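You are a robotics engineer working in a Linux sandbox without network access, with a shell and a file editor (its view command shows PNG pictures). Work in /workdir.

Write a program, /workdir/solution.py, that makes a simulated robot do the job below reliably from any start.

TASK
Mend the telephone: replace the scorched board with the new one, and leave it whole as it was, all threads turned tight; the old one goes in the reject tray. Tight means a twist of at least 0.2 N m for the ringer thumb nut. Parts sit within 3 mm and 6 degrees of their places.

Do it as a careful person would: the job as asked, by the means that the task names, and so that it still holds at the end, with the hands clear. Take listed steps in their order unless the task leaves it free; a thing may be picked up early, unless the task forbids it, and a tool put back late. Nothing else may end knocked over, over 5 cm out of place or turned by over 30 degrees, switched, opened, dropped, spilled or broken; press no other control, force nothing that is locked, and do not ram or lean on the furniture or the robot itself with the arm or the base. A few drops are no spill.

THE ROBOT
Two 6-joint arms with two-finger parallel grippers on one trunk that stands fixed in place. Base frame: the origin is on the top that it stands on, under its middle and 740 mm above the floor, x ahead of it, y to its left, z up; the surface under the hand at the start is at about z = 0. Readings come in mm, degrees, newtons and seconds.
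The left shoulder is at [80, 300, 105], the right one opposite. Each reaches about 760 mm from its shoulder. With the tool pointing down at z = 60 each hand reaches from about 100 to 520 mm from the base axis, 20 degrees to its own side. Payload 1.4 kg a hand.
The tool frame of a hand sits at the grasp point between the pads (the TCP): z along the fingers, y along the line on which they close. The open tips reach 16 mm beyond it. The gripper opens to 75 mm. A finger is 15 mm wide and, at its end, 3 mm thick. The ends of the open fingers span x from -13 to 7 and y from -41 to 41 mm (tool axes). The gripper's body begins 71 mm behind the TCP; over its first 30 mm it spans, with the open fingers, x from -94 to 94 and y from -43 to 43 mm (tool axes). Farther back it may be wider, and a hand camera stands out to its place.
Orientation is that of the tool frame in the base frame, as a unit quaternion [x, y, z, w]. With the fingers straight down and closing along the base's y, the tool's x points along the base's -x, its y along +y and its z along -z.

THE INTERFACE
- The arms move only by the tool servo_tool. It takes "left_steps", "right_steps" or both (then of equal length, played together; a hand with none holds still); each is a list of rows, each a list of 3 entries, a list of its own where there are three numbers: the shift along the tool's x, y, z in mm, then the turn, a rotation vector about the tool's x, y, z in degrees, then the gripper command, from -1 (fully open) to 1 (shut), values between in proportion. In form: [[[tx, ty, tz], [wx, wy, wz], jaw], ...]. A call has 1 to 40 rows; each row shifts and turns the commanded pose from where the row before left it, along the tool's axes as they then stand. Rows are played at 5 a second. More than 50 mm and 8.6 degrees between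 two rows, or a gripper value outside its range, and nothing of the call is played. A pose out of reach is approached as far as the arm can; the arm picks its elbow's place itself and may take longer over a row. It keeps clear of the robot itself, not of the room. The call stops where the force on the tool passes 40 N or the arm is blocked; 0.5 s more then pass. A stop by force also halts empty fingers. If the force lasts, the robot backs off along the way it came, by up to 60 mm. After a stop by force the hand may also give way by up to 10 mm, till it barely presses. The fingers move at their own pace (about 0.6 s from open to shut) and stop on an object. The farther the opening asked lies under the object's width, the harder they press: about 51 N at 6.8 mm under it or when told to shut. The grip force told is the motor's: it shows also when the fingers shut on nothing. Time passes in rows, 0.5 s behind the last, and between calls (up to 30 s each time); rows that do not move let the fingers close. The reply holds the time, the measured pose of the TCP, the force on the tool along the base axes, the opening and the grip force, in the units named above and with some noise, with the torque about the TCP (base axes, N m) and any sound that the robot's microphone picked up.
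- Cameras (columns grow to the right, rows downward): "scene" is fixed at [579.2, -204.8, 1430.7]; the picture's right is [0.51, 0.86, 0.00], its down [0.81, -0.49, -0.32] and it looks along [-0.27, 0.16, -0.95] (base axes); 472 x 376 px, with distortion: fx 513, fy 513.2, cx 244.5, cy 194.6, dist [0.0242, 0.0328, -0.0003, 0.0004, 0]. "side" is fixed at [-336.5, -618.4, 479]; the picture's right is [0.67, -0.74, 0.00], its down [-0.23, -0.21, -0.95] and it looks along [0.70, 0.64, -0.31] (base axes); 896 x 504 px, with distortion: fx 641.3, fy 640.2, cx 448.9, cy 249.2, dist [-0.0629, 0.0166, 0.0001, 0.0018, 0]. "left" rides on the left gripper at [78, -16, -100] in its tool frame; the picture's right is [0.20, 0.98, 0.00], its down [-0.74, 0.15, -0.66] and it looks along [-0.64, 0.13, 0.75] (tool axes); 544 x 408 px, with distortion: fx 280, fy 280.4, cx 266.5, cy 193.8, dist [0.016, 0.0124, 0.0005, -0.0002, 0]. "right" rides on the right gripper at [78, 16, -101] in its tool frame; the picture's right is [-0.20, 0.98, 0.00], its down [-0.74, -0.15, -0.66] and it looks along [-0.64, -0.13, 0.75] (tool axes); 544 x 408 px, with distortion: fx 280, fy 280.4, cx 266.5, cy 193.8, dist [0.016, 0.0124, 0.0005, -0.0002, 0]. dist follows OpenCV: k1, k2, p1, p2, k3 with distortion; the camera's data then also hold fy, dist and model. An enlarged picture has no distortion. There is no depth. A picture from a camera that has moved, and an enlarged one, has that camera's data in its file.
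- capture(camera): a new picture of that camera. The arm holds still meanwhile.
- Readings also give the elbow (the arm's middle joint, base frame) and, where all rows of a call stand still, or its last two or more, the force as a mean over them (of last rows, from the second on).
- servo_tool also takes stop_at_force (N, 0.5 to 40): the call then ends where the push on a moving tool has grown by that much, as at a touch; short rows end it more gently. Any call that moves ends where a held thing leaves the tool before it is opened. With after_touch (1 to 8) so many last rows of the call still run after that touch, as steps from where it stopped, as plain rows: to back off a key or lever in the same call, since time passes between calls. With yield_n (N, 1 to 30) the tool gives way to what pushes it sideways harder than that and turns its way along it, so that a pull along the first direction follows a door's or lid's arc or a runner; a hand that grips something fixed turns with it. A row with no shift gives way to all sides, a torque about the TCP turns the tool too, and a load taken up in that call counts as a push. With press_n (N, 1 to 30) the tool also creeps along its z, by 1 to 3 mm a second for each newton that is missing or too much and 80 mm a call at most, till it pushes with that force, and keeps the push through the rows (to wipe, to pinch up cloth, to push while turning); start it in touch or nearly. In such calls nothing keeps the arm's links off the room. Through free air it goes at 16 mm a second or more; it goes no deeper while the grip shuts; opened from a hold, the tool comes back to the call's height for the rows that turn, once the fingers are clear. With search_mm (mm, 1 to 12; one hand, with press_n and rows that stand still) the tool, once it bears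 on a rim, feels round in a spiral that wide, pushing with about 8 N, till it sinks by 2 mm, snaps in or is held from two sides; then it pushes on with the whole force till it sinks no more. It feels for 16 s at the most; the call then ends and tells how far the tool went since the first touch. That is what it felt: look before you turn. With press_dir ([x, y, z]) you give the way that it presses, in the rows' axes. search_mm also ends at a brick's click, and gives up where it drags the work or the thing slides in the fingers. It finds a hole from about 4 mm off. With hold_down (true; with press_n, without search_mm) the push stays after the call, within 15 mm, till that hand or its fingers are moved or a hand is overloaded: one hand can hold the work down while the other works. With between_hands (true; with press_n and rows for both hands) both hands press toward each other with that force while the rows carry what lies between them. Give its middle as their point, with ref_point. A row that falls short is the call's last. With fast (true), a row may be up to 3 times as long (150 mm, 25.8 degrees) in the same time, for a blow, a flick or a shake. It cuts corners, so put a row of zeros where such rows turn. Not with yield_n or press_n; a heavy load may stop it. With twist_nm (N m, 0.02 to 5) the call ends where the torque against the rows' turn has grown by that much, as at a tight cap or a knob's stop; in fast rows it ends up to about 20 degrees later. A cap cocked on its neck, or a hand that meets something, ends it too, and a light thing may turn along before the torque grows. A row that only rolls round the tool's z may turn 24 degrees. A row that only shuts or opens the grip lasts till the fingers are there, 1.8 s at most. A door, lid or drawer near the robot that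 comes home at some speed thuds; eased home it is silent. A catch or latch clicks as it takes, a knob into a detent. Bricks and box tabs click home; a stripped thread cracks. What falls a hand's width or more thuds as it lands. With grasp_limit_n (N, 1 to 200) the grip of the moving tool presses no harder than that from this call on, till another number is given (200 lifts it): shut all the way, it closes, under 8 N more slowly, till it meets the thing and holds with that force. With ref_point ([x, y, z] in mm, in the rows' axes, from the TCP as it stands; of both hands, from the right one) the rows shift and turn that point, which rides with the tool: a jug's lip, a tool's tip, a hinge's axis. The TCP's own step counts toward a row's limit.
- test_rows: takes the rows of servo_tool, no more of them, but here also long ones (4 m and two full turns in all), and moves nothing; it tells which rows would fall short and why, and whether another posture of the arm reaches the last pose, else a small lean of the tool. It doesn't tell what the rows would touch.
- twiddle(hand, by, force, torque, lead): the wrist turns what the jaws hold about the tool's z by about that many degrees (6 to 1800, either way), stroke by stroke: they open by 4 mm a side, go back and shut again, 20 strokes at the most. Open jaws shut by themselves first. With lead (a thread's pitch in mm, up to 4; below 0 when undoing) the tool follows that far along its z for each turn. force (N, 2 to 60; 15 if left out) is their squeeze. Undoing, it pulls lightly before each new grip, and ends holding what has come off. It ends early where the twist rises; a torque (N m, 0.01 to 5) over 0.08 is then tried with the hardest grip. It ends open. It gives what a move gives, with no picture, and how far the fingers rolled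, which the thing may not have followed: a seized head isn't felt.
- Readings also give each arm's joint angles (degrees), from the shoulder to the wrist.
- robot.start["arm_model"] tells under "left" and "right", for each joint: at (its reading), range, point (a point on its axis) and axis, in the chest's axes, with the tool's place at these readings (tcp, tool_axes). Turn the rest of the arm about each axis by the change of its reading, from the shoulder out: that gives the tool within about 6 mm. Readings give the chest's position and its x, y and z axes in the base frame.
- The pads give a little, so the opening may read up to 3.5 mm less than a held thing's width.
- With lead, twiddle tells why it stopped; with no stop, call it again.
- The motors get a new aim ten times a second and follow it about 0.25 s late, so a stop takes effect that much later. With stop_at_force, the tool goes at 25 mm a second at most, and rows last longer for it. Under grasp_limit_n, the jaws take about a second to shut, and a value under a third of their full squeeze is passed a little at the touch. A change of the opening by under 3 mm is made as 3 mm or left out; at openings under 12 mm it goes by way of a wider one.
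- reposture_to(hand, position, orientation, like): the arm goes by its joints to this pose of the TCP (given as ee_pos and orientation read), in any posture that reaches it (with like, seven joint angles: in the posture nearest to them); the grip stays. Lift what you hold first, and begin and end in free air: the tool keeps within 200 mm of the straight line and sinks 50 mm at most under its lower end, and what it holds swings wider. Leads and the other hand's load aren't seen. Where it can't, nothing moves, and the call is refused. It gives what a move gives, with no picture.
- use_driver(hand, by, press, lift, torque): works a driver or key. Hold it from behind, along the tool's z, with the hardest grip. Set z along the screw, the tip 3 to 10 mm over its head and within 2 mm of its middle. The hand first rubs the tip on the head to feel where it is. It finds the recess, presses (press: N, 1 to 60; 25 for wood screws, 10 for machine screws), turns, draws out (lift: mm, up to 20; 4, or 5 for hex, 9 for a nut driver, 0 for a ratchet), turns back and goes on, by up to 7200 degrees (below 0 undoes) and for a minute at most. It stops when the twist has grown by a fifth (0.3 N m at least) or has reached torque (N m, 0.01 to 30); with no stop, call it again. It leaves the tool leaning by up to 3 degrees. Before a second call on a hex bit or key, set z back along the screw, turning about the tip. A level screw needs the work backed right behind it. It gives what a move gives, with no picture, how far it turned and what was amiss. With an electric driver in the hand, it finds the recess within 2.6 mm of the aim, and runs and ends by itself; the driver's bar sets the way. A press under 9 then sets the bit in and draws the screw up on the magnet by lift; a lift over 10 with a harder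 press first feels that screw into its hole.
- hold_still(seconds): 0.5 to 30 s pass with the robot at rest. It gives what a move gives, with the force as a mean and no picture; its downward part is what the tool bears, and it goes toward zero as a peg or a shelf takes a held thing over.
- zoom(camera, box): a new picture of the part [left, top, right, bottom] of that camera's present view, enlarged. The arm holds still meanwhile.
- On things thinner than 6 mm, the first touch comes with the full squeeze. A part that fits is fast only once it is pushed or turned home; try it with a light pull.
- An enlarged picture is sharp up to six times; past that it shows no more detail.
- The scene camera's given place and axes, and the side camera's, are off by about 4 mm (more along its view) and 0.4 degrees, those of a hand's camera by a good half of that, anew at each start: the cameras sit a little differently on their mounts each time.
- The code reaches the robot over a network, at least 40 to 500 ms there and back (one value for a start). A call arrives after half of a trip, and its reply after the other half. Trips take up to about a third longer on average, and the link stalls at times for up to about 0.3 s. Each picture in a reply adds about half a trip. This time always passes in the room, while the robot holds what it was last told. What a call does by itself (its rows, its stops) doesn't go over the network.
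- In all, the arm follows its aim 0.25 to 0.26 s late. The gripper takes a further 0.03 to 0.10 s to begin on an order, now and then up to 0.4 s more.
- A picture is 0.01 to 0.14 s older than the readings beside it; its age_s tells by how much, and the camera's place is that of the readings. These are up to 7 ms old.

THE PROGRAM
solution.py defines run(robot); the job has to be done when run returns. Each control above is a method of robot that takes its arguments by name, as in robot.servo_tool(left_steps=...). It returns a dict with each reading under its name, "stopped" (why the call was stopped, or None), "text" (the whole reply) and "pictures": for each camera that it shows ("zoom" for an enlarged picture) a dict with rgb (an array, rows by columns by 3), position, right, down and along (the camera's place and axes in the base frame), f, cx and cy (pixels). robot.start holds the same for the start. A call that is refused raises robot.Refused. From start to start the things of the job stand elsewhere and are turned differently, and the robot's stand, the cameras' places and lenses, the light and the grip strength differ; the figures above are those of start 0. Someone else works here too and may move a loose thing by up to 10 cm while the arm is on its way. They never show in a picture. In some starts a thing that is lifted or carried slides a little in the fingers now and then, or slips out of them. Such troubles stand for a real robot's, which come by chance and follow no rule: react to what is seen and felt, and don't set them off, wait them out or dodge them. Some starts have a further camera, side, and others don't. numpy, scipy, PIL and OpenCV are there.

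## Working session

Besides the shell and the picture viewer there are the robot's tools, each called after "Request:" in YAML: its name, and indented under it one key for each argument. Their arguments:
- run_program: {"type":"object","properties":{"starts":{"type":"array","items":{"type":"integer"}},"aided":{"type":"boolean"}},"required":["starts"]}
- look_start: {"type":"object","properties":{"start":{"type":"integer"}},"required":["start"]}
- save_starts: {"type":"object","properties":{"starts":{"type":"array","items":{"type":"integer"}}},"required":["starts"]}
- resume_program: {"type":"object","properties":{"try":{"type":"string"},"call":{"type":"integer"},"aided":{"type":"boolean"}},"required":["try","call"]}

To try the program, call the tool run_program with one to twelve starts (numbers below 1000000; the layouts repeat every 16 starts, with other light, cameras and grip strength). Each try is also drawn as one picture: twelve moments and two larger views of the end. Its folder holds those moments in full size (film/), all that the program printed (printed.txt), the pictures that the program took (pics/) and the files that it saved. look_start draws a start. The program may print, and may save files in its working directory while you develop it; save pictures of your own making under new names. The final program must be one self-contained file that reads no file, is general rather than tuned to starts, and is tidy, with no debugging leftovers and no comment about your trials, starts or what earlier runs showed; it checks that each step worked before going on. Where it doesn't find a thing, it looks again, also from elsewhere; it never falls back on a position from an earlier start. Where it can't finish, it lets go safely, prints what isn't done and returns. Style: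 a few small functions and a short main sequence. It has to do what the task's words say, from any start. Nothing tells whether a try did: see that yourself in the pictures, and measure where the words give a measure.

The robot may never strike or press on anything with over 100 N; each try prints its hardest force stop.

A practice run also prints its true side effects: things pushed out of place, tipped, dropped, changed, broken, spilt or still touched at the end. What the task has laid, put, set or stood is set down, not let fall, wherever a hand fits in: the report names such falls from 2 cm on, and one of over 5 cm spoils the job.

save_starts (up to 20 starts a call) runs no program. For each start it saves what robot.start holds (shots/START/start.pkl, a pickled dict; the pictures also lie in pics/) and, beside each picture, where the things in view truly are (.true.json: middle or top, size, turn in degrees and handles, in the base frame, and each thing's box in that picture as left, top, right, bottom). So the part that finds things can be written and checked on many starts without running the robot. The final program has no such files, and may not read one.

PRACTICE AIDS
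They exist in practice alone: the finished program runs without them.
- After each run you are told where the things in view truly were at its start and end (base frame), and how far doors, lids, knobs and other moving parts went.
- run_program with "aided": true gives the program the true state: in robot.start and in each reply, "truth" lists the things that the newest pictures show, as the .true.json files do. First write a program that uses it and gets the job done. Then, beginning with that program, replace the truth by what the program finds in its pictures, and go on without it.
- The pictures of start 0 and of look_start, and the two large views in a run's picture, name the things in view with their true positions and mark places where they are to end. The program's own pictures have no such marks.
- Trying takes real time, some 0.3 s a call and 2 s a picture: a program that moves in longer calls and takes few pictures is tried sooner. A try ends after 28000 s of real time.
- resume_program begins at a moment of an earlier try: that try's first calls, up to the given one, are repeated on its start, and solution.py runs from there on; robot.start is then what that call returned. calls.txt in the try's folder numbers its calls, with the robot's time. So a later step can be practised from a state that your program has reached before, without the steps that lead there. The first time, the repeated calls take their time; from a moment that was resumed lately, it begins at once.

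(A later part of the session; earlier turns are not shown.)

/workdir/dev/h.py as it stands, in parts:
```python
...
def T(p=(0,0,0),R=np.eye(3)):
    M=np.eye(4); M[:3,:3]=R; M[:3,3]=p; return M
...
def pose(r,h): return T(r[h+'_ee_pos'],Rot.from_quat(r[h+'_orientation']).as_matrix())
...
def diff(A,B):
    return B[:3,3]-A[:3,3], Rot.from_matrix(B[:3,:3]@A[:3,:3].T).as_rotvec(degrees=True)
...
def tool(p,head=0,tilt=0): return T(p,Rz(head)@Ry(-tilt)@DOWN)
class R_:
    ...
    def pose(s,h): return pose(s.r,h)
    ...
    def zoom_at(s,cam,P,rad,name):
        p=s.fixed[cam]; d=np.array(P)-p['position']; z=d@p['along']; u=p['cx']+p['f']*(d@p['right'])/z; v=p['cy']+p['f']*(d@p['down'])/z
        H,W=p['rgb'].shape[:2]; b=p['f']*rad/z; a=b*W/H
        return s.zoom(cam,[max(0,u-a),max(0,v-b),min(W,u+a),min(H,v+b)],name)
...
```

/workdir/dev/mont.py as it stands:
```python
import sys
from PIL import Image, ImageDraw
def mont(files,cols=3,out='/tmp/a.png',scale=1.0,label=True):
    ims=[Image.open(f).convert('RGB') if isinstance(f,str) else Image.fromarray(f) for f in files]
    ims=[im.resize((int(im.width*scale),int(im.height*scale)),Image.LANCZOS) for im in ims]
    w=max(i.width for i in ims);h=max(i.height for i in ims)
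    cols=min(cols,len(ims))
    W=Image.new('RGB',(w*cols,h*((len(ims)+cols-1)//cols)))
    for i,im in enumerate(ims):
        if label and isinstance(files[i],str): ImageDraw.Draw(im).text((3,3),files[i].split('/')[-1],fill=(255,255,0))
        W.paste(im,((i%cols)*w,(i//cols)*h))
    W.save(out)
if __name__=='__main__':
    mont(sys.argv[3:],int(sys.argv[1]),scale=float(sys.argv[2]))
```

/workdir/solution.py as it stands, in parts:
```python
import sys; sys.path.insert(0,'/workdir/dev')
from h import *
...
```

View /tmp/b.png

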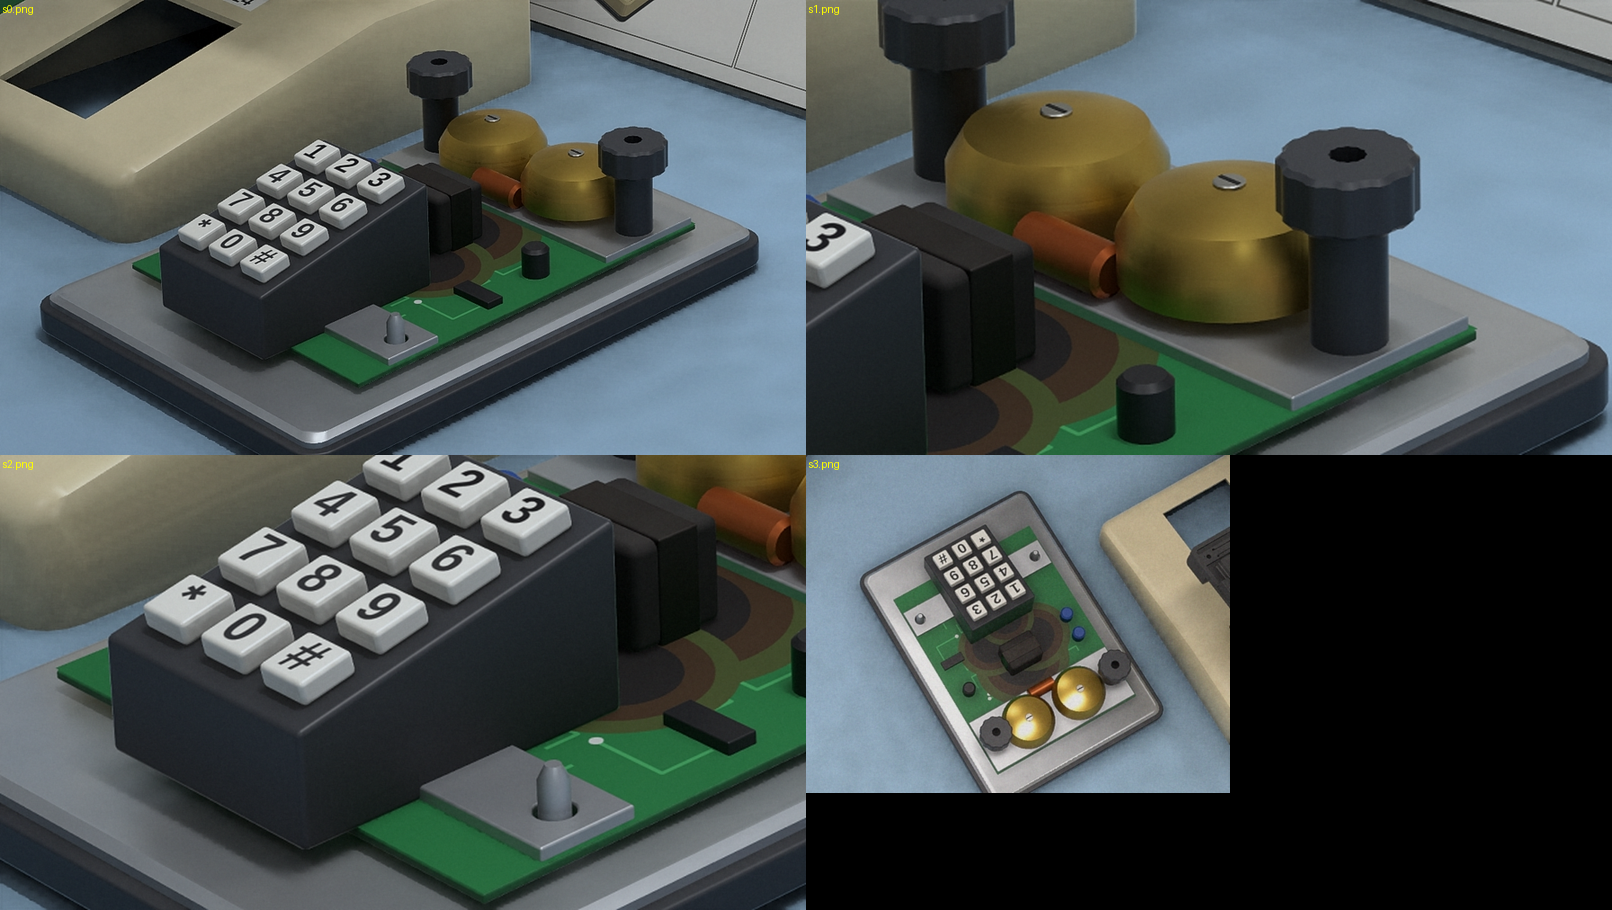

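View /tmp/a.png

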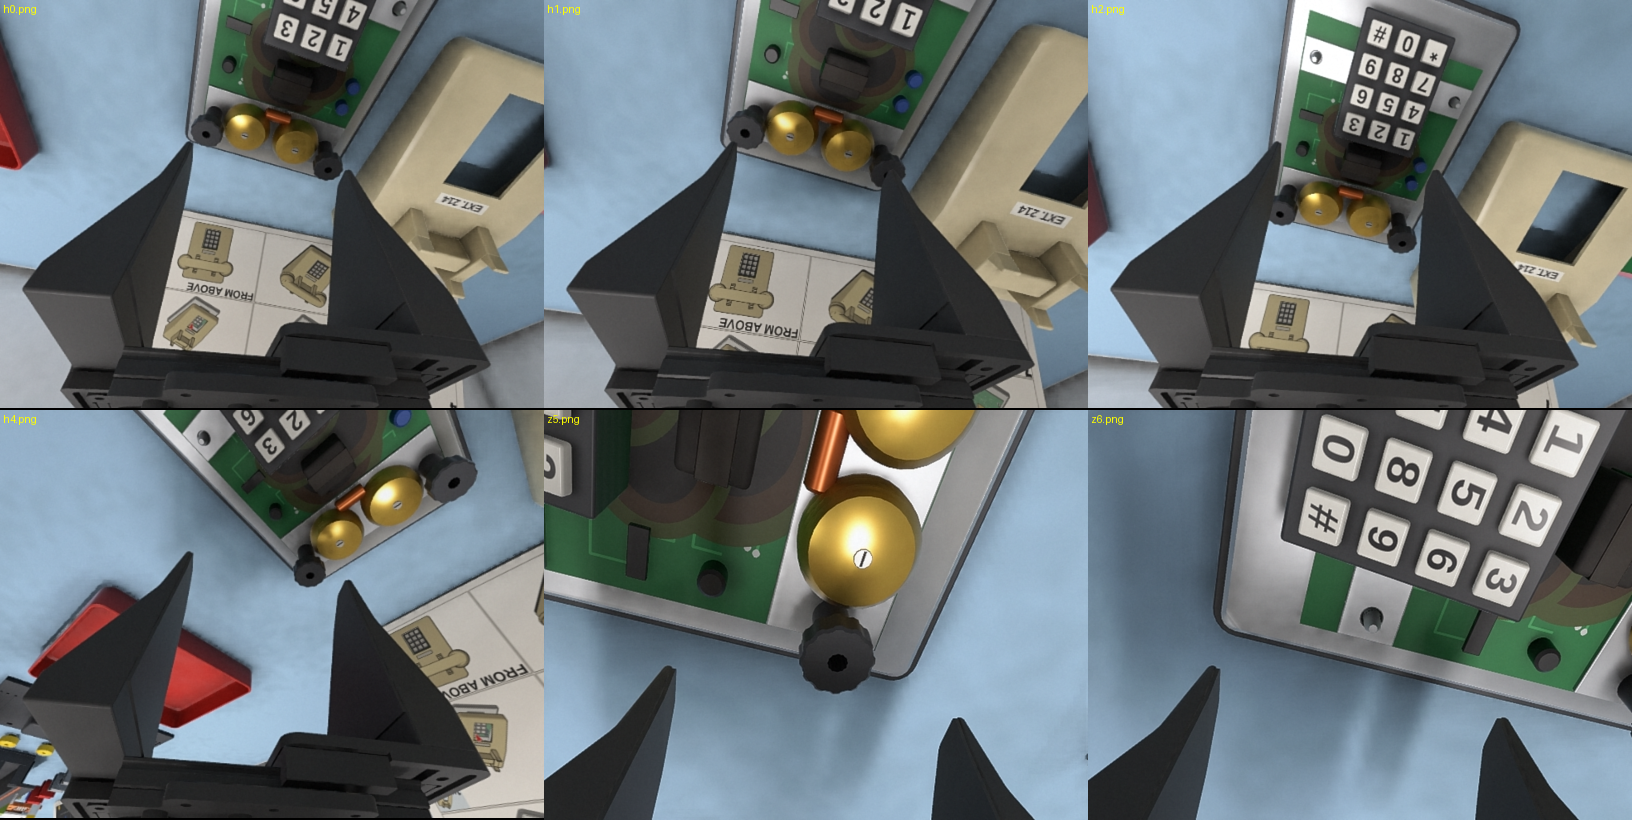

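```bash
cd /workdir
cat > dev/vis.py <<'E'
import numpy as np, cv2
from scipy.spatial import ConvexHull
from scipy.spatial.transform import Rotation
def frame(p=(0,0,0),yaw=0.0,R=None):
    M=np.eye(4); M[:3,3]=p
    M[:3,:3]=Rotation.from_euler('z',yaw,degrees=True).as_matrix() if R is None else R
    return M
def put(M,P): return np.asarray(P,float)@M[:3,:3].T+M[:3,3]
inv=np.linalg.inv
class View:
    def __init__(s,pic):
        rgb=pic['rgb']; s.f,s.c=pic['f'],np.array([pic['cx'],pic['cy']])
        if 'dist' in pic:
            K=np.array([[s.f,0,s.c[0]],[0,pic['fy'],s.c[1]],[0,0,1]]); K2=K.copy(); K2[1,1]=s.f
            m=cv2.initUndistortRectifyMap(K,np.array(pic['dist'],float),None,K2,rgb.shape[1::-1],cv2.CV_32FC1)
            rgb=cv2.remap(rgb,*m,cv2.INTER_CUBIC,borderMode=cv2.BORDER_REPLICATE)
        s.rgb=rgb; s.size=np.array(rgb.shape[1::-1])
        s.pose=frame(pic['position'],R=Rotation.from_matrix(np.c_[pic['right'],pic['down'],pic['along']]).as_matrix())
        s.log=cv2.GaussianBlur(np.log(rgb.astype(np.float32)+20),(0,0),0.8)
    def pix(s,P): return s.f*P[...,:2]/np.maximum(P[...,2:],1)+s.c
    def ray(s,uv): return np.r_[(np.array(uv)-s.c)/s.f,1]
E
python3 - <<'E'
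import sys,pickle; sys.path.insert(0,'/workdir/dev')
from vis import *
from mont import mont
# rectified top views using the scene zoom, in phone coordinates
def ortho(v,M,z,x0,x1,y0,y1,s):
    X,Y=np.meshgrid(np.arange(x0,x1,1/s),np.arange(y1,y0,-1/s))
    uv=v.pix(put(inv(v.pose)@M,np.stack([X,Y,X*0+z],-1))).astype(np.float32)
    im=cv2.remap(v.rgb,uv[...,0],uv[...,1],cv2.INTER_CUBIC)
    for x in range(int(np.ceil(x0/20)*20),int(x1),20): cv2.line(im,(int((x-x0)*s),0),(int((x-x0)*s),8),(255,0,0)); cv2.putText(im,str(x),(int((x-x0)*s)-8,20),0,.35,(255,255,0))
    for y in range(int(np.ceil(y0/20)*20),int(y1),20): cv2.line(im,(0,int((y1-y)*s)),(8,int((y1-y)*s)),(255,0,0)); cv2.putText(im,str(y),(10,int((y1-y)*s)+4),0,.35,(255,255,0))
    return im
M=frame([270,72,0],-91)
a=View(pickle.load(open('/workdir/runs/006_start0/s3.pkl','rb'))); b=View(pickle.load(open('/workdir/runs/005_start0/s1.pkl','rb'))); c=View(pickle.load(open('/workdir/runs/004_start0/s1.pkl','rb')))
mont([ortho(a,M,20,-90,90,-120,125,3),ortho(b,M,72,-90,90,-120,125,3),ortho(c,M,90,-115,115,-120,125,3)])
E
```

```text
(no output)
```

View /tmp/a.png

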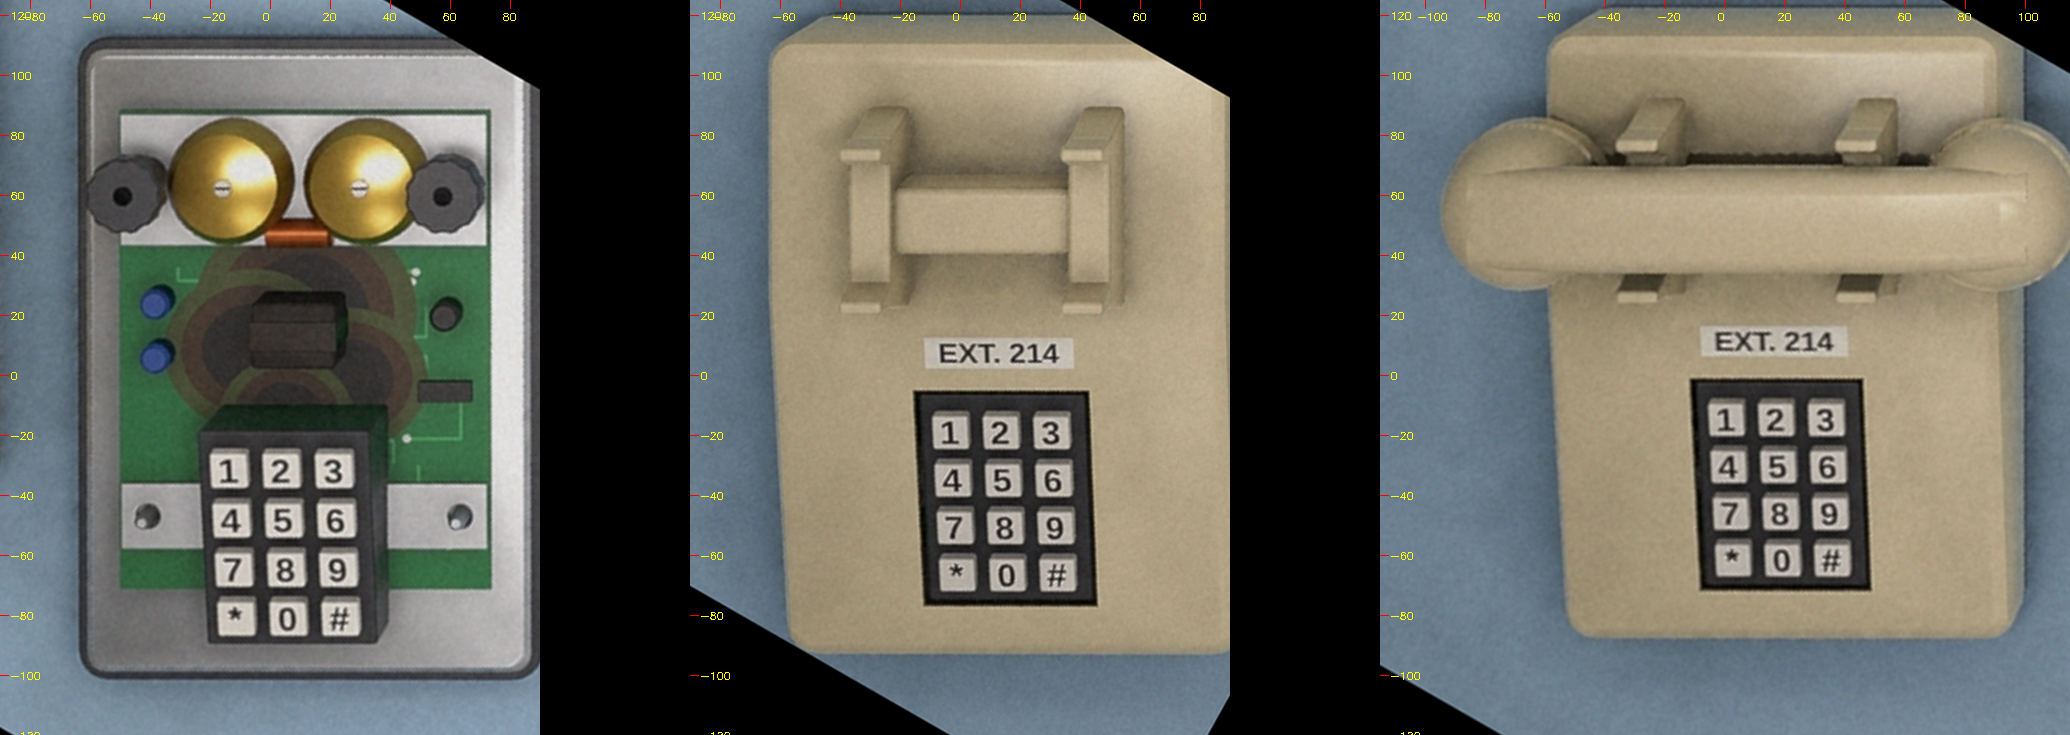

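```bash
cd /workdir; cat >> dev/vis.py <<'E'

class Shape:
    """A rigid thing made of convex solids: (corner points, colour, kind of edges to look for)."""
    def __init__(s,solids):
        s.solids=solids; s.points=np.vstack([p for p,_,_ in solids]); s.colours=np.log(np.array([c for _,c,_ in solids],np.float32)+20)
        planes,edges,s.first,base=[],[],[],0
        for k,(pts,_,kind) in enumerate(solids):
            hull=ConvexHull(pts); eq=hull.equations
            s.first.append(sum(map(len,planes))); planes.append(eq[np.unique(eq.round(3),axis=0,return_index=True)[1]])
            for i,(tri,nb) in enumerate(zip(hull.simplices,hull.neighbors)):
                for c in range(3):
                    cos=eq[i,:3]@eq[nb[c],:3]
                    if kind and nb[c]>i and cos<0.9999:
                        edges.append([tri[c-1]+base,tri[c-2]+base,k,kind==2 and cos<0.6,*eq[i,:3],*eq[nb[c],:3]])
            base+=len(pts)
        s.planes=np.vstack(planes).astype(np.float32); s.edges=np.array(edges).reshape(-1,10)
    def cast(s,eye,rays,grow=0.0):
        """How far along each ray each solid is met (inf where it is missed)."""
        gap=(s.planes[:,:3]@eye+s.planes[:,3]-grow).astype(np.float32); rate=rays.astype(np.float32)@s.planes[:,:3].T
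        rate[rate==0]=1e-9
        t=-gap/rate
        near=np.maximum.reduceat(np.where(rate<0,t,-np.inf),s.first,1); far=np.minimum.reduceat(np.where(rate>0,t,np.inf),s.first,1)
        return np.where((near<far)&(near>0),near,np.inf)

def hidden(view,P,others):
    """Which points (camera frame) lie outside the picture or behind other things."""
    uv=view.pix(P); out=(P[:,2]<15)|(uv<4).any(1)|(uv>view.size-5).any(1)
    for shape,M,grow in others:
        keep=np.flatnonzero(~out)
        if len(keep): out[keep]=shape.cast(inv(M)[:3,3],P[keep]@M[:3,:3],grow).min(1)<1
    return out

def outline(view,shape,M,others=(),pitch=4.0):
    E=shape.edges; eye=inv(M)[:3,3]; ia,ib=E[:,0].astype(int),E[:,1].astype(int); A,B=shape.points[ia],shape.points[ib]
    f1,f2=((eye-A)*E[:,4:7]).sum(1)>0,((eye-A)*E[:,7:]).sum(1)>0
    use=np.flatnonzero((f1!=f2)|(f1&f2&(E[:,3]>0)))
    mid=(A+B)[use]/2-eye; d=np.linalg.norm(mid,axis=1)
    length=np.linalg.norm(np.cross((B-A)[use],mid),axis=1)/d**2*view.f/pitch
    total=np.r_[0,np.cumsum(length)]; at=np.arange(0.5,total[-1]); k=np.searchsorted(total,at)-1
    t=((at-total[k])/length[k])[:,None]; k=use[k]
    P=A[k]*(1-t)+B[k]*t
    keep=np.flatnonzero(~hidden(view,put(M,P),others))
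    if len(keep):
        hit=shape.cast(eye,P[keep]-eye); hit[np.arange(len(keep)),E[k[keep],2].astype(int)]=np.inf
        keep=keep[hit.min(1)>1-0.4/np.linalg.norm(P[keep]-eye,axis=1)]
    k=k[keep]; D=(B-A)[k]
    return P[keep],D/np.linalg.norm(D,axis=1)[:,None],(ia[k],ib[k],t[keep],E[k,2].astype(int))

def edge_peaks(view,uv,n,reach):
    """Strength and offset of the edges that cross each search line."""
    if not hasattr(view,'soft'): view.soft=cv2.GaussianBlur(view.rgb.astype(np.float32),(0,0),0.7)
    k=np.arange(-reach-2,reach+3); tang=n[:,::-1]*[1,-1]
    def line(side):
        q=(uv[:,None]+k[:,None]*n[:,None]+side*tang[:,None]).astype(np.float32)
        return cv2.remap(view.soft,q[...,0],q[...,1],cv2.INTER_LINEAR,borderMode=cv2.BORDER_REPLICATE)
    a,b,c=line(-1.2),line(0),line(1.2); m=(a+b+c)/3
    g=np.linalg.norm(m[:,2:]-m[:,:-2],axis=2); across=np.linalg.norm(a-c,axis=2)[:,1:-1]/1.2
    l,g0,r=g[:,:-2],g[:,1:-1],g[:,2:]
    peak=(g0>l)&(g0>=r)
    strength=np.maximum(g0-across[:,1:-1],0)/(m[:,2:-2].mean(2)+40)*peak
    return strength/(strength+0.15),k[2:-2]+0.5*(l-r)/np.minimum(l+r-2*g0,-1e-6)*peak

def nudge(x,about):
    R=Rotation.from_rotvec(x[3:]).as_matrix(); return frame(x[:3]+about-R@about,R=R)

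def match(view,M,P,D,reach):
    C=put(M,P); uv=view.pix(C); t=view.pix(C+0.1*D@M[:3,:3].T)-uv; n=t[:,::-1]*[1,-1]/np.linalg.norm(t,axis=1)[:,None]
    return (C,uv,n,*edge_peaks(view,uv,n,reach))

def fit(view,shape,M,others=(),slack=(10,5),reaches=(12,6,3),pitch=4.0):
    """Refine the pose M (camera frame). slack: how far it may be off, in mm and degrees, along the thing's own axes."""
    prior=np.diag(1/np.r_[np.broadcast_to(slack[0],3),np.radians(np.broadcast_to(slack[1],3))]**2); total=np.zeros(6); mid=shape.points.mean(0)
    for reach in reaches:
        P,D,_=outline(view,shape,M,others,pitch)
        if len(P)<12: return M,0.0,len(P),prior
        C,uv,n,strength,offset=match(view,M,P,D,reach)
        g=(np.c_[n,-(n*C[:,:2]).sum(1)/C[:,2]]*view.f/C[:,2:])@M[:3,:3]
        J=np.c_[g,np.cross(P-mid,g)]; x=np.zeros(6); rows=np.arange(len(P))
        for sigma in np.geomspace(reach*0.7,max(reach*0.25,0.8),6):
            w=strength*np.exp(-0.5*((offset-(J@x)[:,None])/sigma)**2); k=w.argmax(1)
            H=(J*w[rows,k,None]).T@J/4+prior
            x=np.linalg.solve(H,J.T@(w[rows,k]*offset[rows,k])/4-prior@total)
        M=M@nudge(x,mid); total+=x
    return M,float(w[rows,k].mean()),len(P),H

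TABLE=np.log(np.array([120,155,190],np.float32)+20)
MIX=np.array([[.2,.2,.2],[1,-1,0],[.5,.5,-1]],np.float32).T
def speckles(view,shape,M,others=(),rim=12,count=400,floor=0.0):
    """Visible points of a thing and of the table round it, with their colours."""
    lo,hi=shape.points.min(0),shape.points.max(0); eye=inv(M)[:3,3]
    rng=np.random.default_rng(0); rays=rng.uniform(lo-[rim,rim,0],hi+[rim,rim,0],(count,3))-eye
    hit=shape.cast(eye,rays); t=hit.min(1); on=np.isfinite(t)
    P=eye+rays*np.where(on,t,(floor-eye[2])/np.minimum(rays[:,2],-1))[:,None]
    keep=(on|(rim>0))
    if len(others): keep&=~hidden(view,put(M,P),others)
    return P[keep],np.where(on[:,None],shape.colours[hit.argmin(1)],TABLE)[keep]@MIX

def scan(view,shape,M,radius,turns,step,others=(),rim=12,floor=0.0,blur=1.0):
    """Best match by colour among poses shifted and turned in the thing's own level plane."""
    g=np.arange(-(radius//step),radius//step+1)*step; G=np.stack(np.meshgrid(g,g,0),-1).reshape(-1,3); G=G[np.linalg.norm(G,axis=1)<=radius]
    img=cv2.GaussianBlur(view.log,(0,0),max(0.5,blur*0.4*step*view.f/np.linalg.norm(M[:3,3])))@MIX
    best=(-1,M)
    for turn in turns:
        N=M@frame(yaw=turn); P,want=speckles(view,shape,N,others,rim,floor=floor)
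        if len(P)<30: continue
        uv=view.pix(put(N,P)[None]+(G@M[:3,:3].T)[:,None]).astype(np.float32)
        w=((uv>=0)&(uv<=view.size-1)).all(2,keepdims=True).astype(np.float32); n=w.sum(1,keepdims=True)+1e-3
        got=cv2.remap(img,uv[...,0],uv[...,1],cv2.INTER_LINEAR)
        a=(got-(got*w).sum(1,keepdims=True)/n)*w; b=(want-(want*w).sum(1,keepdims=True)/n)*w
        score=2*(a*b).sum((1,2))/((a*a).sum((1,2))+(b*b).sum((1,2))+1e-3)*np.minimum(n[:,0,0]/len(P)/0.6,1)
        k=score.argmax()
        if score[k]>best[0]: best=(float(score[k]),M@frame(G[k],turn))
    return best

def draw(view,items,scale=2,others=()):
    im=cv2.resize(view.rgb,None,fx=scale,fy=scale,interpolation=cv2.INTER_CUBIC)
    for shape,M in items:
        P,D,_=outline(view,shape,M,list(others)+[(s,N,0) for s,N in items if N is not M],5/scale)
        for u,v in (view.pix(put(M,P))+.5)*scale-.5: cv2.circle(im,(int(round(u*16)),int(round(v*16))),9,(255,0,255),-1,cv2.LINE_AA,4)
    return im
E
cat > dev/models.py <<'E'
import numpy as np, json, os
from vis import *
CREAM,DARK,STEEL,GREEN,GOLD,WHITE=(190,175,135),(50,50,54),(160,160,165),(45,110,55),(165,130,45),(205,203,198)
def ring(r,z,x=0,y=0,n=20):
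    a=np.arange(n)*2*np.pi/n; return np.c_[x+r*np.cos(a),y+r*np.sin(a),np.full(n,z)]
def rect(w,d,z,x=0,y=0,r=0):
    sx,sy=np.array([1,-1,-1,1]),np.array([1,1,-1,-1])
    arcs=np.linspace(0,np.pi/2,4) if r else [0]
    return np.vstack([np.c_[x+sx*(w/2-r+r*np.cos(a)),y+sy*(d/2-r+r*np.sin(a)),np.full(4,z)] for a in arcs])
def box(w,d,z0,z1,x=0,y=0,r=0): return np.vstack([rect(w,d,z0,x,y,r),rect(w,d,z1,x,y,r)])
def lathe(profile,x=0,y=0,n=20): return np.vstack([ring(r,z,x,y,n) for r,z in profile])
P0=dict(base_h=12,base_r=10,plate_w=149,plate_d=209,plate_z=15,post_r=3,post_z=28,
 kw=56,kd=74,kz0=3,ktop=30,kslope=17,kpx=17,kpy=17,kky=0,kx0=13.5,ky0=12.5,kx1=12.5,ky1=11.5,kh=4,lug_d=22,lug_h=3,
 bell_x=22,bell_r0=20,bell_r1=19,bell_z1=13,bell_r2=13,bell_z2=19,bell_r3=4,bell_z3=21.5,coil_y=-17,coil_z=8,coil_r=4.5,coil_l=22,
 nut_r=12.3,nut_z=25,stem_r=7,bore=3.2,
 tw=28,td=22,ty=8,th=24,bx=-46,by1=1,by2=19,br=5,bh=12,cx=48,cy=16,cr=5,ch=12,ix=46,iy=-13,iw=18,id=7,ih=5,ring_r=7,hole_r=4,
 hz=60,hzf=26,hyk=14,hin=2,hr=10,hrr=4,ww=60,wy0=-88,wy1=-12,lw=50,ld=10,ly=2,cx_=35,cw=12,cd0=62,cd1=56,cz=84,horn0=40,horn1=46,horn2=54,bw=22,bz=82,
 cup_x=79,cup_r=28,cup_z=10,cup_r2=22,cup_z2=26,cup_r3=10,cup_z3=34,hw=35,hz0=26,hl=78,hz1=38)
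if os.path.exists('/workdir/dev/params.json'): P0.update(json.load(open('/workdir/dev/params.json')))
class NS:
    def __init__(s,d): s.__dict__.update(d)
def base(p):
    return [(box(156,216,0,p.base_h,r=p.base_r),(45,48,56),2),(box(p.plate_w,p.plate_d,p.base_h,p.plate_z,r=p.base_r-3),STEEL,1)]+[(lathe([(p.post_r,p.plate_z),(p.post_r,p.post_z),(1.5,32)],x,y,12),STEEL,1) for x in(-52,52) for y in(-50,62)]
def keypad(p):
    face=frame((0,0,p.ktop),R=Rotation.from_euler('x',p.kslope,degrees=True).as_matrix())
    top=rect(p.kw,p.kd,0); top[:,2]=p.ktop+top[:,1]*np.tan(np.radians(p.kslope))
    keys=[(put(face,np.vstack([rect(p.kx0,p.ky0,0,i*p.kpx,j*p.kpy+p.kky),rect(p.kx1,p.ky1,p.kh,i*p.kpx,j*p.kpy+p.kky)])),WHITE,1) for i in(-1,0,1) for j in(-1.5,-.5,.5,1.5)]
    return [(np.vstack([rect(p.kw,p.kd,p.kz0),top]),DARK,1),(box(122,p.lug_d,0,p.lug_h),STEEL,1)]+keys
def ringer(p):
    bell=[(p.bell_r0,5),(p.bell_r1,p.bell_z1),(p.bell_r2,p.bell_z2),(p.bell_r3,p.bell_z3)]
    coil=lathe([(p.coil_r,-p.coil_l/2),(p.coil_r,p.coil_l/2)],p.coil_z,p.coil_y,12)[:,::-1]
    return [(box(122,44,0,3),STEEL,1),(coil,(160,75,35),1)]+[(lathe(bell,x*p.bell_x),GOLD,1) for x in(-1,1)]
def nut(p):
    return [(lathe([(p.nut_r,p.nut_z),(p.nut_r,35)]),DARK,1),(lathe([(p.stem_r,0),(p.stem_r,p.nut_z)]),DARK,1),(lathe([(p.bore,34.9),(p.bore,35.1)],n=12),(10,10,10),1)]
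def board(p,burnt=False):
    S=[(box(124,160,0,2),GREEN,1),(box(p.tw,p.td,2,p.th,0,p.ty),(40,36,34) if burnt else (190,145,30),1),(lathe([(p.cr,2),(p.cr,p.ch)],p.cx,p.cy,12),DARK,1),(box(p.iw,p.id,2,p.ih,p.ix,p.iy),DARK,1)]
    S+=[(lathe([(p.br,2),(p.br,p.bh)],p.bx,y,12),(30,55,120),1) for y in(p.by1,p.by2)]
    S+=[(lathe([(p.ring_r,2),(p.ring_r,2.1)],x,y,16),WHITE,1) for x in(-52,52) for y in(-55,57)]
    if burnt: S+=[(lathe([(34,2),(34,2.1)],0,5,12),(55,48,42),0)]
    return S
def housing(p):
    sl=(p.hz-p.hzf)/(p.hyk+108)
    def roof(Q,lift=0):
        Q=Q.copy(); Q[:,2]=np.minimum(p.hz,p.hz+(Q[:,1]-p.hyk)*sl)+lift; return Q
    w,d=156-2*p.hin,216-2*p.hin
    knee=lambda w:np.array([[w/2,p.hyk,0],[-w/2,p.hyk,0]])
    shell=np.vstack([rect(156,216,0,r=p.hr),roof(np.vstack([rect(w,d,0,r=p.hr),knee(w)]),-p.hrr),roof(np.vstack([rect(w-2*p.hrr,d-2*p.hrr,0,r=p.hr-3),knee(w-2*p.hrr)]))])
    decal=lambda Q:np.vstack([roof(Q),roof(Q,.2)])
    S=[(shell,CREAM,1),(decal(rect(p.ww,p.wy1-p.wy0,0,0,(p.wy0+p.wy1)/2)),DARK,1),(decal(rect(p.lw,p.ld,0,0,p.ly)),WHITE,1),(box(2*p.cx_,p.bw,p.hz,p.bz,0,52),CREAM,2)]
    for x in(-p.cx_,p.cx_):
        S+=[(np.vstack([rect(p.cw,p.cd0,p.hz,x,52),rect(p.cw,p.cd1,p.cz,x,52)]),CREAM,2)]
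        S+=[(np.vstack([rect(p.cw,(p.cd1-p.horn0)/2,p.cz,x,52+s*(p.cd1+p.horn0)/4),rect(p.cw,(p.horn2-p.horn1)/2,99,x,52+s*(p.horn2+p.horn1)/4)]),CREAM,2) for s in(-1,1)]
    return S
def handset(p):
    cup=[(p.cup_r,0),(p.cup_r,p.cup_z),(p.cup_r2,p.cup_z2),(p.cup_r3,p.cup_z3)]
    a=np.arange(16)*np.pi/8; sq=lambda v:np.sign(v)*abs(v)**.6
    sec=lambda x,z0,z1:np.c_[np.full(16,x),p.hw/2*sq(np.cos(a)),(z0+z1)/2+(z1-z0)/2*sq(np.sin(a))]
    return [(np.vstack([sec(-p.hl,p.hz0,p.hz1),sec(-40,p.hz0,46),sec(0,p.hz0,47),sec(40,p.hz0,46),sec(p.hl,p.hz0,p.hz1)]),CREAM,1)]+[(lathe(cup,x*p.cup_x,n=24),CREAM,1) for x in(-1,1)]
def fingers(opening):
    S=[]
    for s in(-1,1):
        h=opening/2
        S+=[(np.array([[x,s*(h+y),z] for x,y,z in[(-13,0,16),(7,0,16),(-13,3,16),(7,3,16),(16,0,-62),(16,26,-50),(-50,0,-40),(-50,14,-40),(-50,26,-62),(-50,0,-62)]]),DARK,0)]
        S+=[(box(110,30,-72,-48,-39,s*(h+13)),DARK,0)]
    return S+[(box(90,130,-100,-62,-40,0),DARK,0)]
SEAT=dict(base=(0,0,0),old=(0,5,18),ringer=(0,62,20),nutL=(-52,62,23),nutR=(52,62,23),keypad=(0,-50,20),housing=(0,0,12),handset=(0,52,71))
MAKE=dict(base=base,old=lambda p:board(p,True),new=board,ringer=ringer,nutL=nut,nutR=nut,nut=nut,keypad=keypad,housing=housing,handset=handset)
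def solids(names,p=None):
    p=NS(p or P0)
    if len(names)==1: return MAKE[names[0]](p)
    return [(q+SEAT[n],c,k) for n in names for q,c,k in MAKE[n](p)]
E
cat > dev/t1.py <<'E'
import sys,pickle,time; sys.path.insert(0,'/workdir/dev')
from models import *
from mont import mont
from h import pose,diff
S=Shape(solids(['base','old','ringer','nutL','nutR','keypad'])); W=frame([270,72,0],-91)
out=[]
for n in ['h0','h1','h2','h3','h4','h5','h6','h7','s0','s3']:
    p=pickle.load(open(f'/workdir/runs/006_start0/{n}.pkl','rb')); v=View(p); M=inv(v.pose)@W
    oth=[(Shape(fingers(75)),inv(v.pose)@pose(p['read'],'left'),2)] if n[0]=='h' else []
    t=time.time(); sc,M=scan(v,S,M,24,[-6,-3,0,3,6],3,oth); t1=time.time()
    M,q,N,H=fit(v,S,M,oth); t2=time.time()
    C=W@inv(M); Tt=pose(p['read'],'left'); 
    print(n,round(sc,2),round(q,2),N,*diff(Tt,C@inv(v.pose)@Tt),round(t1-t,2),round(t2-t1,2))
    out.append(draw(v,[(S,M)],2 if n!='s0' else 1,oth))
mont([out[i] for i in (2,4,8)],2,scale=0.8)
E
python3 dev/t1.py
```

```text
h0 0.76 0.45 653 [ -4.06 -12.28  -2.26] [-3.06 -2.27  4.36] 0.07 0.04
h1 0.72 0.43 627 [ -3.22 -11.79  -3.7 ] [-2.54 -2.32  4.3 ] 0.05 0.03
h2 0.76 0.42 896 [ -2.43 -14.27  -5.09] [-2.05 -2.4   4.55] 0.07 0.04
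h3 0.8 0.44 638 [ -9.61 -13.01  -4.14] [-3.11 -1.75  4.47] 0.06 0.03
h4 0.78 0.43 638 [ -9.68 -12.03  -5.82] [-3.28 -1.84  4.8 ] 0.06 0.03
h5 0.76 0.46 611 [-12.39  -8.41  -5.44] [-3.38 -2.62  4.71] 0.05 0.03
h6 0.68 0.41 760 [-13.09 -10.6   -9.  ] [-3.71 -1.4   4.61] 0.06 0.03
h7 0.72 0.4 719 [-12.66  -6.92  -4.78] [-3.66 -0.85  4.17] 0.05 0.03
s0 0.78 0.31 2024 [-3.67 -2.3   1.14] [0.18 0.29 0.54] 0.09 0.11
s3 0.77 0.49 1490 [-2.72  8.83 11.97] [ 0.28 -0.67 -0.14] 0.07 0.05
```

View /tmp/a.png

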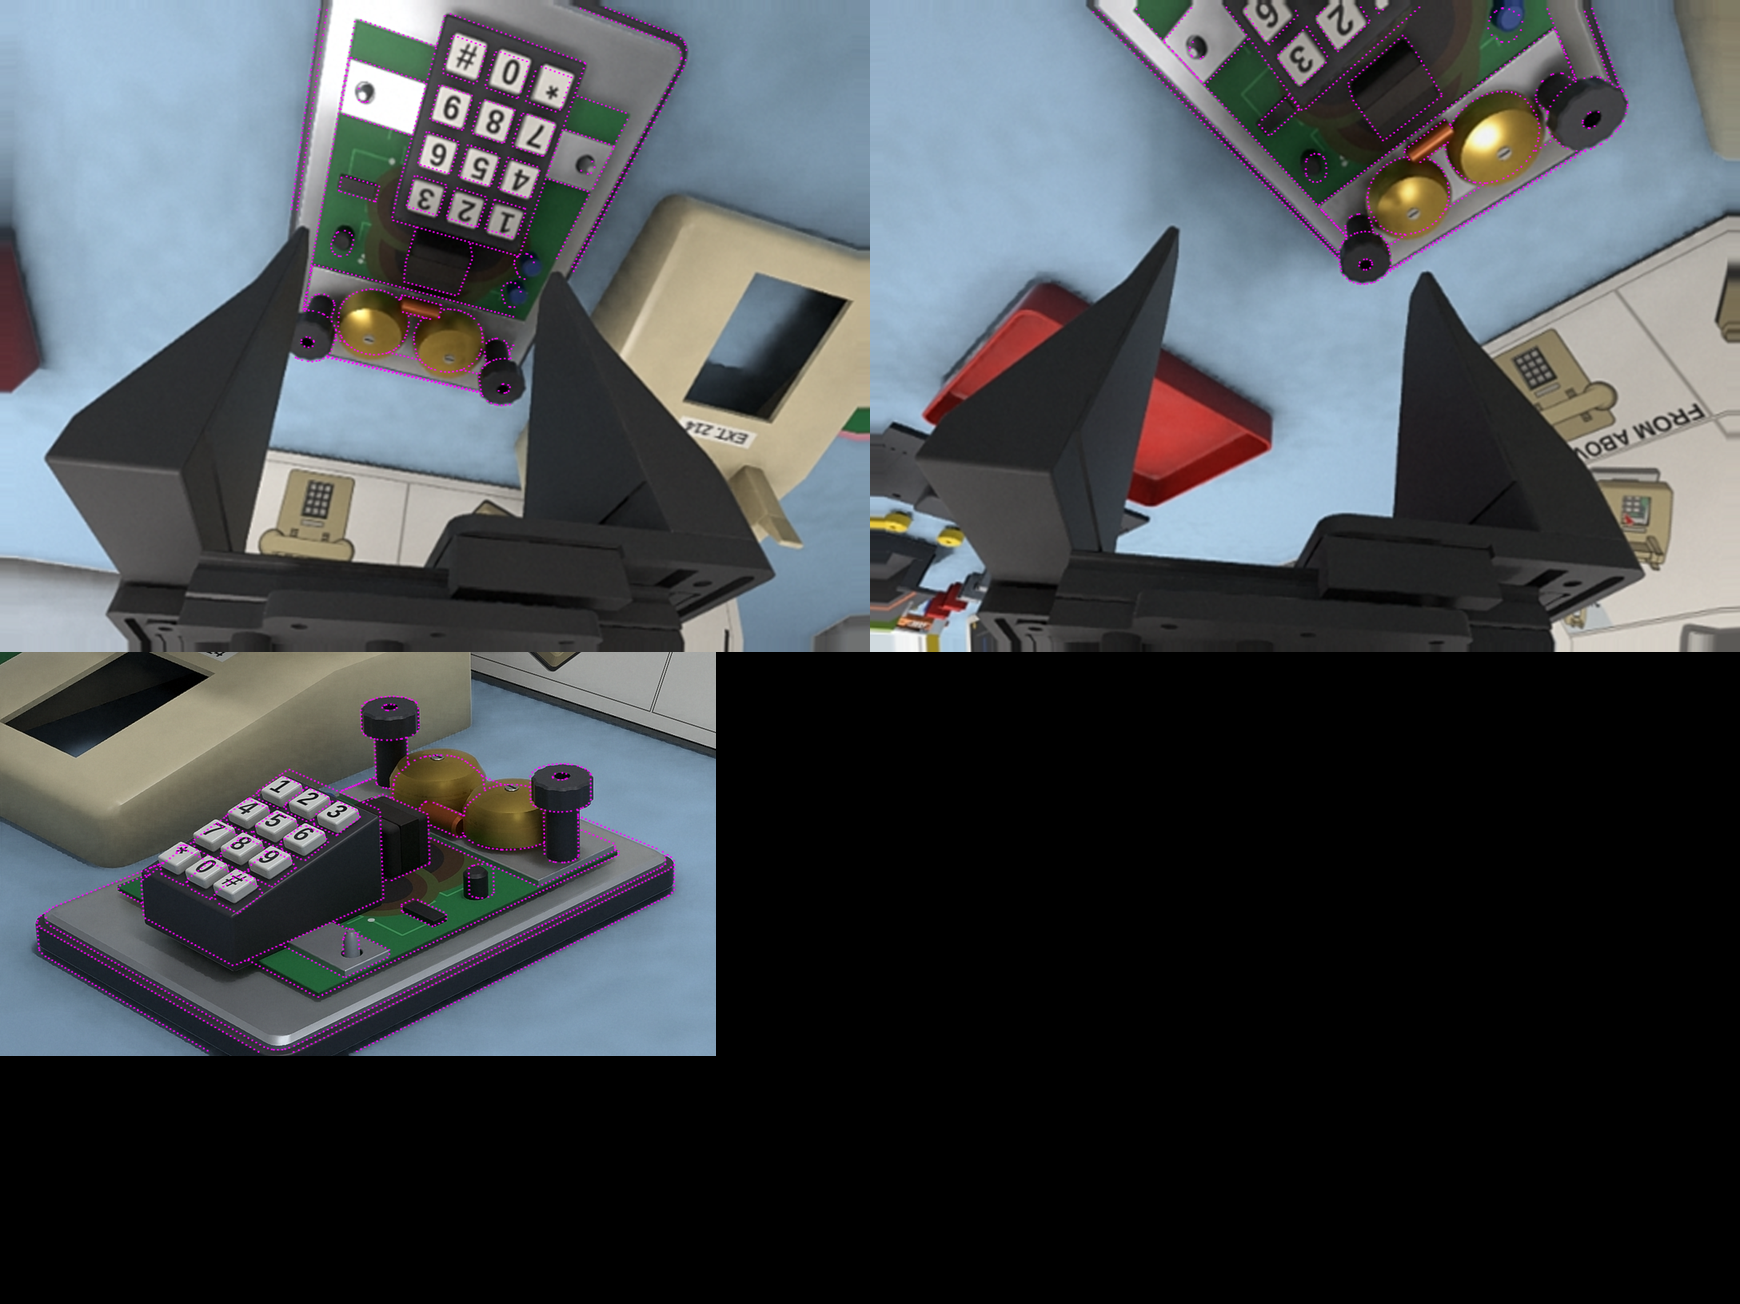

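```bash
cd /workdir; cat > dev/ba.py <<'E'
import sys,pickle,time,json; sys.path.insert(0,'/workdir/dev')
from models import *
import models
from mont import mont
from h import pose,diff
def load(path,hand='left'):
    p=pickle.load(open(f'/workdir/runs/{path}.pkl','rb')); v=View(p); v.p=p; v.name=path; v.oth=[]; v.tool=None
    for h in('left','right'):
        Tt=pose(p['read'],h)
        if np.linalg.norm(Tt[:3,3]-v.pose[:3,3])<140:
            v.tool=inv(v.pose)@Tt; v.hand=h; v.oth=[(Shape(fingers(p['read'][h+'_opening'])),v.tool,2)]
    return v
def init(v,names,W,rad=24,rim=12,slack=(10,5)):
    S=Shape(solids(names)); M=inv(v.pose)@W
    sc,M=scan(v,S,M,rad,[-6,-3,0,3,6],2,v.oth,rim=rim)
    k=max(1,v.f/np.linalg.norm(M[:3,3])/2)
    M,q,N,H=fit(v,S,M,v.oth,slack=slack,reaches=[int(r*k) for r in(10,6,3)]); return [v,names,M]
def ba(obs,free,reaches=(8,6,5,4,3,3,3),prior=2.0):
    P=dict(P0); start=dict(P0)
    for reach in reaches:
        n=len(free); A=np.eye(n)/prior**2; b=-np.array([P[k]-start[k] for k in free])/prior**2; keep=[]; cache={}; qs=[]
        for o in obs:
            v,names,M=o; key=tuple(names)
            if key not in cache:
                S=Shape(solids(names,P)); cache[key]=S,np.array([(np.vstack([q for q,_,_ in solids(names,{**P,k:P[k]+1e-3})])-S.points)*1e3 for k in free])
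            S,dP=cache[key]; k_=max(1,v.f/np.linalg.norm(M[:3,3])/3); R=int(round(reach*k_))
            M,q,N,H=fit(v,S,M,v.oth,reaches=(R,)); o[2]=M; qs.append(q)
            Pp,D,(ia,ib,t,_)=outline(v,S,M,v.oth); C,uv,nn,st,off=match(v,M,Pp,D,R)
            g=(np.c_[nn,-(nn*C[:,:2]).sum(1)/C[:,2]]*v.f/C[:,2:])@M[:3,:3]; mid=S.points.mean(0)
            J=np.c_[g,np.cross(Pp-mid,g)]; K=((dP[:,ia]*(1-t)+dP[:,ib]*t)*g).sum(2).T
            w=st*np.exp(-.5*(off/(R*.45))**2); k=w.argmax(1); r=np.arange(len(k)); w=w[r,k]/4/k_**2; e=off[r,k]
            Hj=np.linalg.inv((J*w[:,None]).T@J+np.diag([1e-2]*3+[100]*3)); B=(K*w[:,None]).T@J
            A+=(K*w[:,None]).T@K-B@Hj@B.T; b+=K.T@(w*e)-B@Hj@(J.T@(w*e))
        x=np.linalg.solve(A,b)
        for k,d in zip(free,x): P[k]=round(float(P[k]+d),2)
        print(reach,round(np.mean(qs),3),round(abs(x).max(),2))
    print({k:(start[k],P[k]) for k in free}); P0.update(P); return P
def save(): json.dump(P0,open('/workdir/dev/params.json','w'))
def show(o,scale=1): return draw(o[0],[(Shape(solids(o[1])),o[2])],scale,o[0].oth)
E
cat > dev/t2.py <<'E'
from ba import *
P0.update(kslope=15,ktop=29,kpy=17.5,kky=-1,bell_z2=21,bell_z3=23,bell_z1=14,plate_z=14)
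W=frame([270,72,0],-91); N=['base','old','ringer','nutL','nutR','keypad']
obs=[init(load(f'006_start0/{n}'),N,W) for n in [f'h{i}' for i in range(8)]+['s0','s3']]
for i in range(8):
    obs.append([load(f'006_start0/z{i}'),N,obs[i][2].copy()])
for n in('s1','s2'): obs.append([load(f'006_start0/{n}'),N,obs[8][2].copy()])
free='base_h base_r plate_w plate_d plate_z post_r post_z kw kd kz0 ktop kslope kpx kpy kky kx0 ky0 kx1 ky1 kh lug_d lug_h bell_x bell_r0 bell_r1 bell_z1 bell_r2 bell_z2 bell_r3 bell_z3 coil_y coil_z coil_r coil_l nut_r nut_z stem_r bore tw td ty th bx by1 by2 br bh cx cy cr ch ix iy iw id ih'.split()
ba(obs,free,(8,8,6,6,5,5,4,4,3,3,3)); save()
for v,n,M in obs[:8]+obs[10:18]:
    Tt=pose(v.p['read'],'left'); print(v.name,*diff(Tt,W@inv(M)@v.tool))
mont([show(obs[i]) for i in(8,18,19,12,13,15)],2)
E
cd dev; python3 t2.py
```

```text
8 0.564 2.32
8 0.616 1.63
6 0.606 1.22
6 0.629 0.78
5 0.615 0.56
5 0.616 0.68
4 0.587 0.39
4 0.59 0.6
3 0.559 0.22
3 0.563 0.23
3 0.567 0.53
{'base_h': (12, 11.2), 'base_r': (10, 9.53), 'plate_w': (149, 147.84), 'plate_d': (209, 207.62), 'plate_z': (14, 14.53), 'post_r': (3, 3.54), 'post_z': (28, 26.71), 'kw': (56, 55.22), 'kd': (74, 72.44), 'kz0': (3, -0.57), 'ktop': (29, 31.12), 'kslope': (15, 12.0), 'kpx': (17, 16.96), 'kpy': (17.5, 17.34), 'kky': (-1, -0.3), 'kx0': (13.5, 11.17), 'ky0': (12.5, 11.72), 'kx1': (12.5, 12.03), 'ky1': (11.5, 11.65), 'kh': (4, 4.29), 'lug_d': (22, 21.05), 'lug_h': (3, 2.59), 'bell_x': (22, 22.39), 'bell_r0': (20, 19.88), 'bell_r1': (19, 20.57), 'bell_z1': (14, 13.3), 'bell_r2': (13, 17.43), 'bell_z2': (21, 19.87), 'bell_r3': (4, 4.0), 'bell_z3': (23, 23.0), 'coil_y': (-17, -17.05), 'coil_z': (8, 8.06), 'coil_r': (4.5, 4.92), 'coil_l': (22, 21.17), 'nut_r': (12.3, 11.98), 'nut_z': (25, 24.79),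 'stem_r': (7, 6.69), 'bore': (3.2, 3.06), 'tw': (28, 27.7), 'td': (22, 21.5), 'ty': (8, 7.82), 'th': (24, 23.7), 'bx': (-46, -47.91), 'by1': (1, -1.31), 'by2': (19, 16.65), 'br': (5, 4.93), 'bh': (12, 11.46), 'cx': (48, 47.97), 'cy': (16, 12.65), 'cr': (5, 4.98), 'ch': (12, 11.89), 'ix': (46, 47.06), 'iy': (-13, -13.82), 'iw': (18, 17.74), 'id': (7, 7.02), 'ih': (5, 4.62)}
006_start0/h0 [ -3.59 -12.27  -3.27] [-3.05 -2.33  4.43]
006_start0/h1 [ -3.41 -11.97  -4.55] [-2.43 -2.78  4.35]
006_start0/h2 [ -3.31 -13.32  -5.71] [-2.49 -2.8   4.41]
006_start0/h3 [ -8.81 -12.53  -4.91] [-3.3  -1.6   4.42]
006_start0/h4 [ -9.4  -11.64  -6.44] [-3.44 -1.91  4.65]
006_start0/h5 [-11.55  -8.89  -6.85] [-3.34 -2.01  4.38]
006_start0/h6 [-12.67 -10.41  -9.26] [-3.67 -1.22  4.56]
006_start0/h7 [-12.31  -7.34  -5.87] [-3.63 -0.7   4.23]
006_start0/z0 [ -4.01 -12.12  -3.67] [-3.12 -2.55  4.39]
006_start0/z1 [ -3.6  -12.29  -4.57] [-2.6  -2.94  4.25]
006_start0/z2 [ -3.57 -12.41  -5.71] [-2.52 -2.75  4.55]
006_start0/z3 [ -9.1  -12.14  -5.88] [-3.28 -2.12  4.44]
006_start0/z4 [ -9.57 -11.94  -6.97] [-3.33 -1.97  4.57]
006_start0/z5 [-11.96  -9.12  -7.09] [-3.23 -2.33  4.43]
006_start0/z6 [-12.75 -10.83  -9.05] [-3.41 -1.25  4.63]
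006_start0/z7 [-13.02  -8.01  -6.17] [-3.6  -0.74  4.2 ]
```

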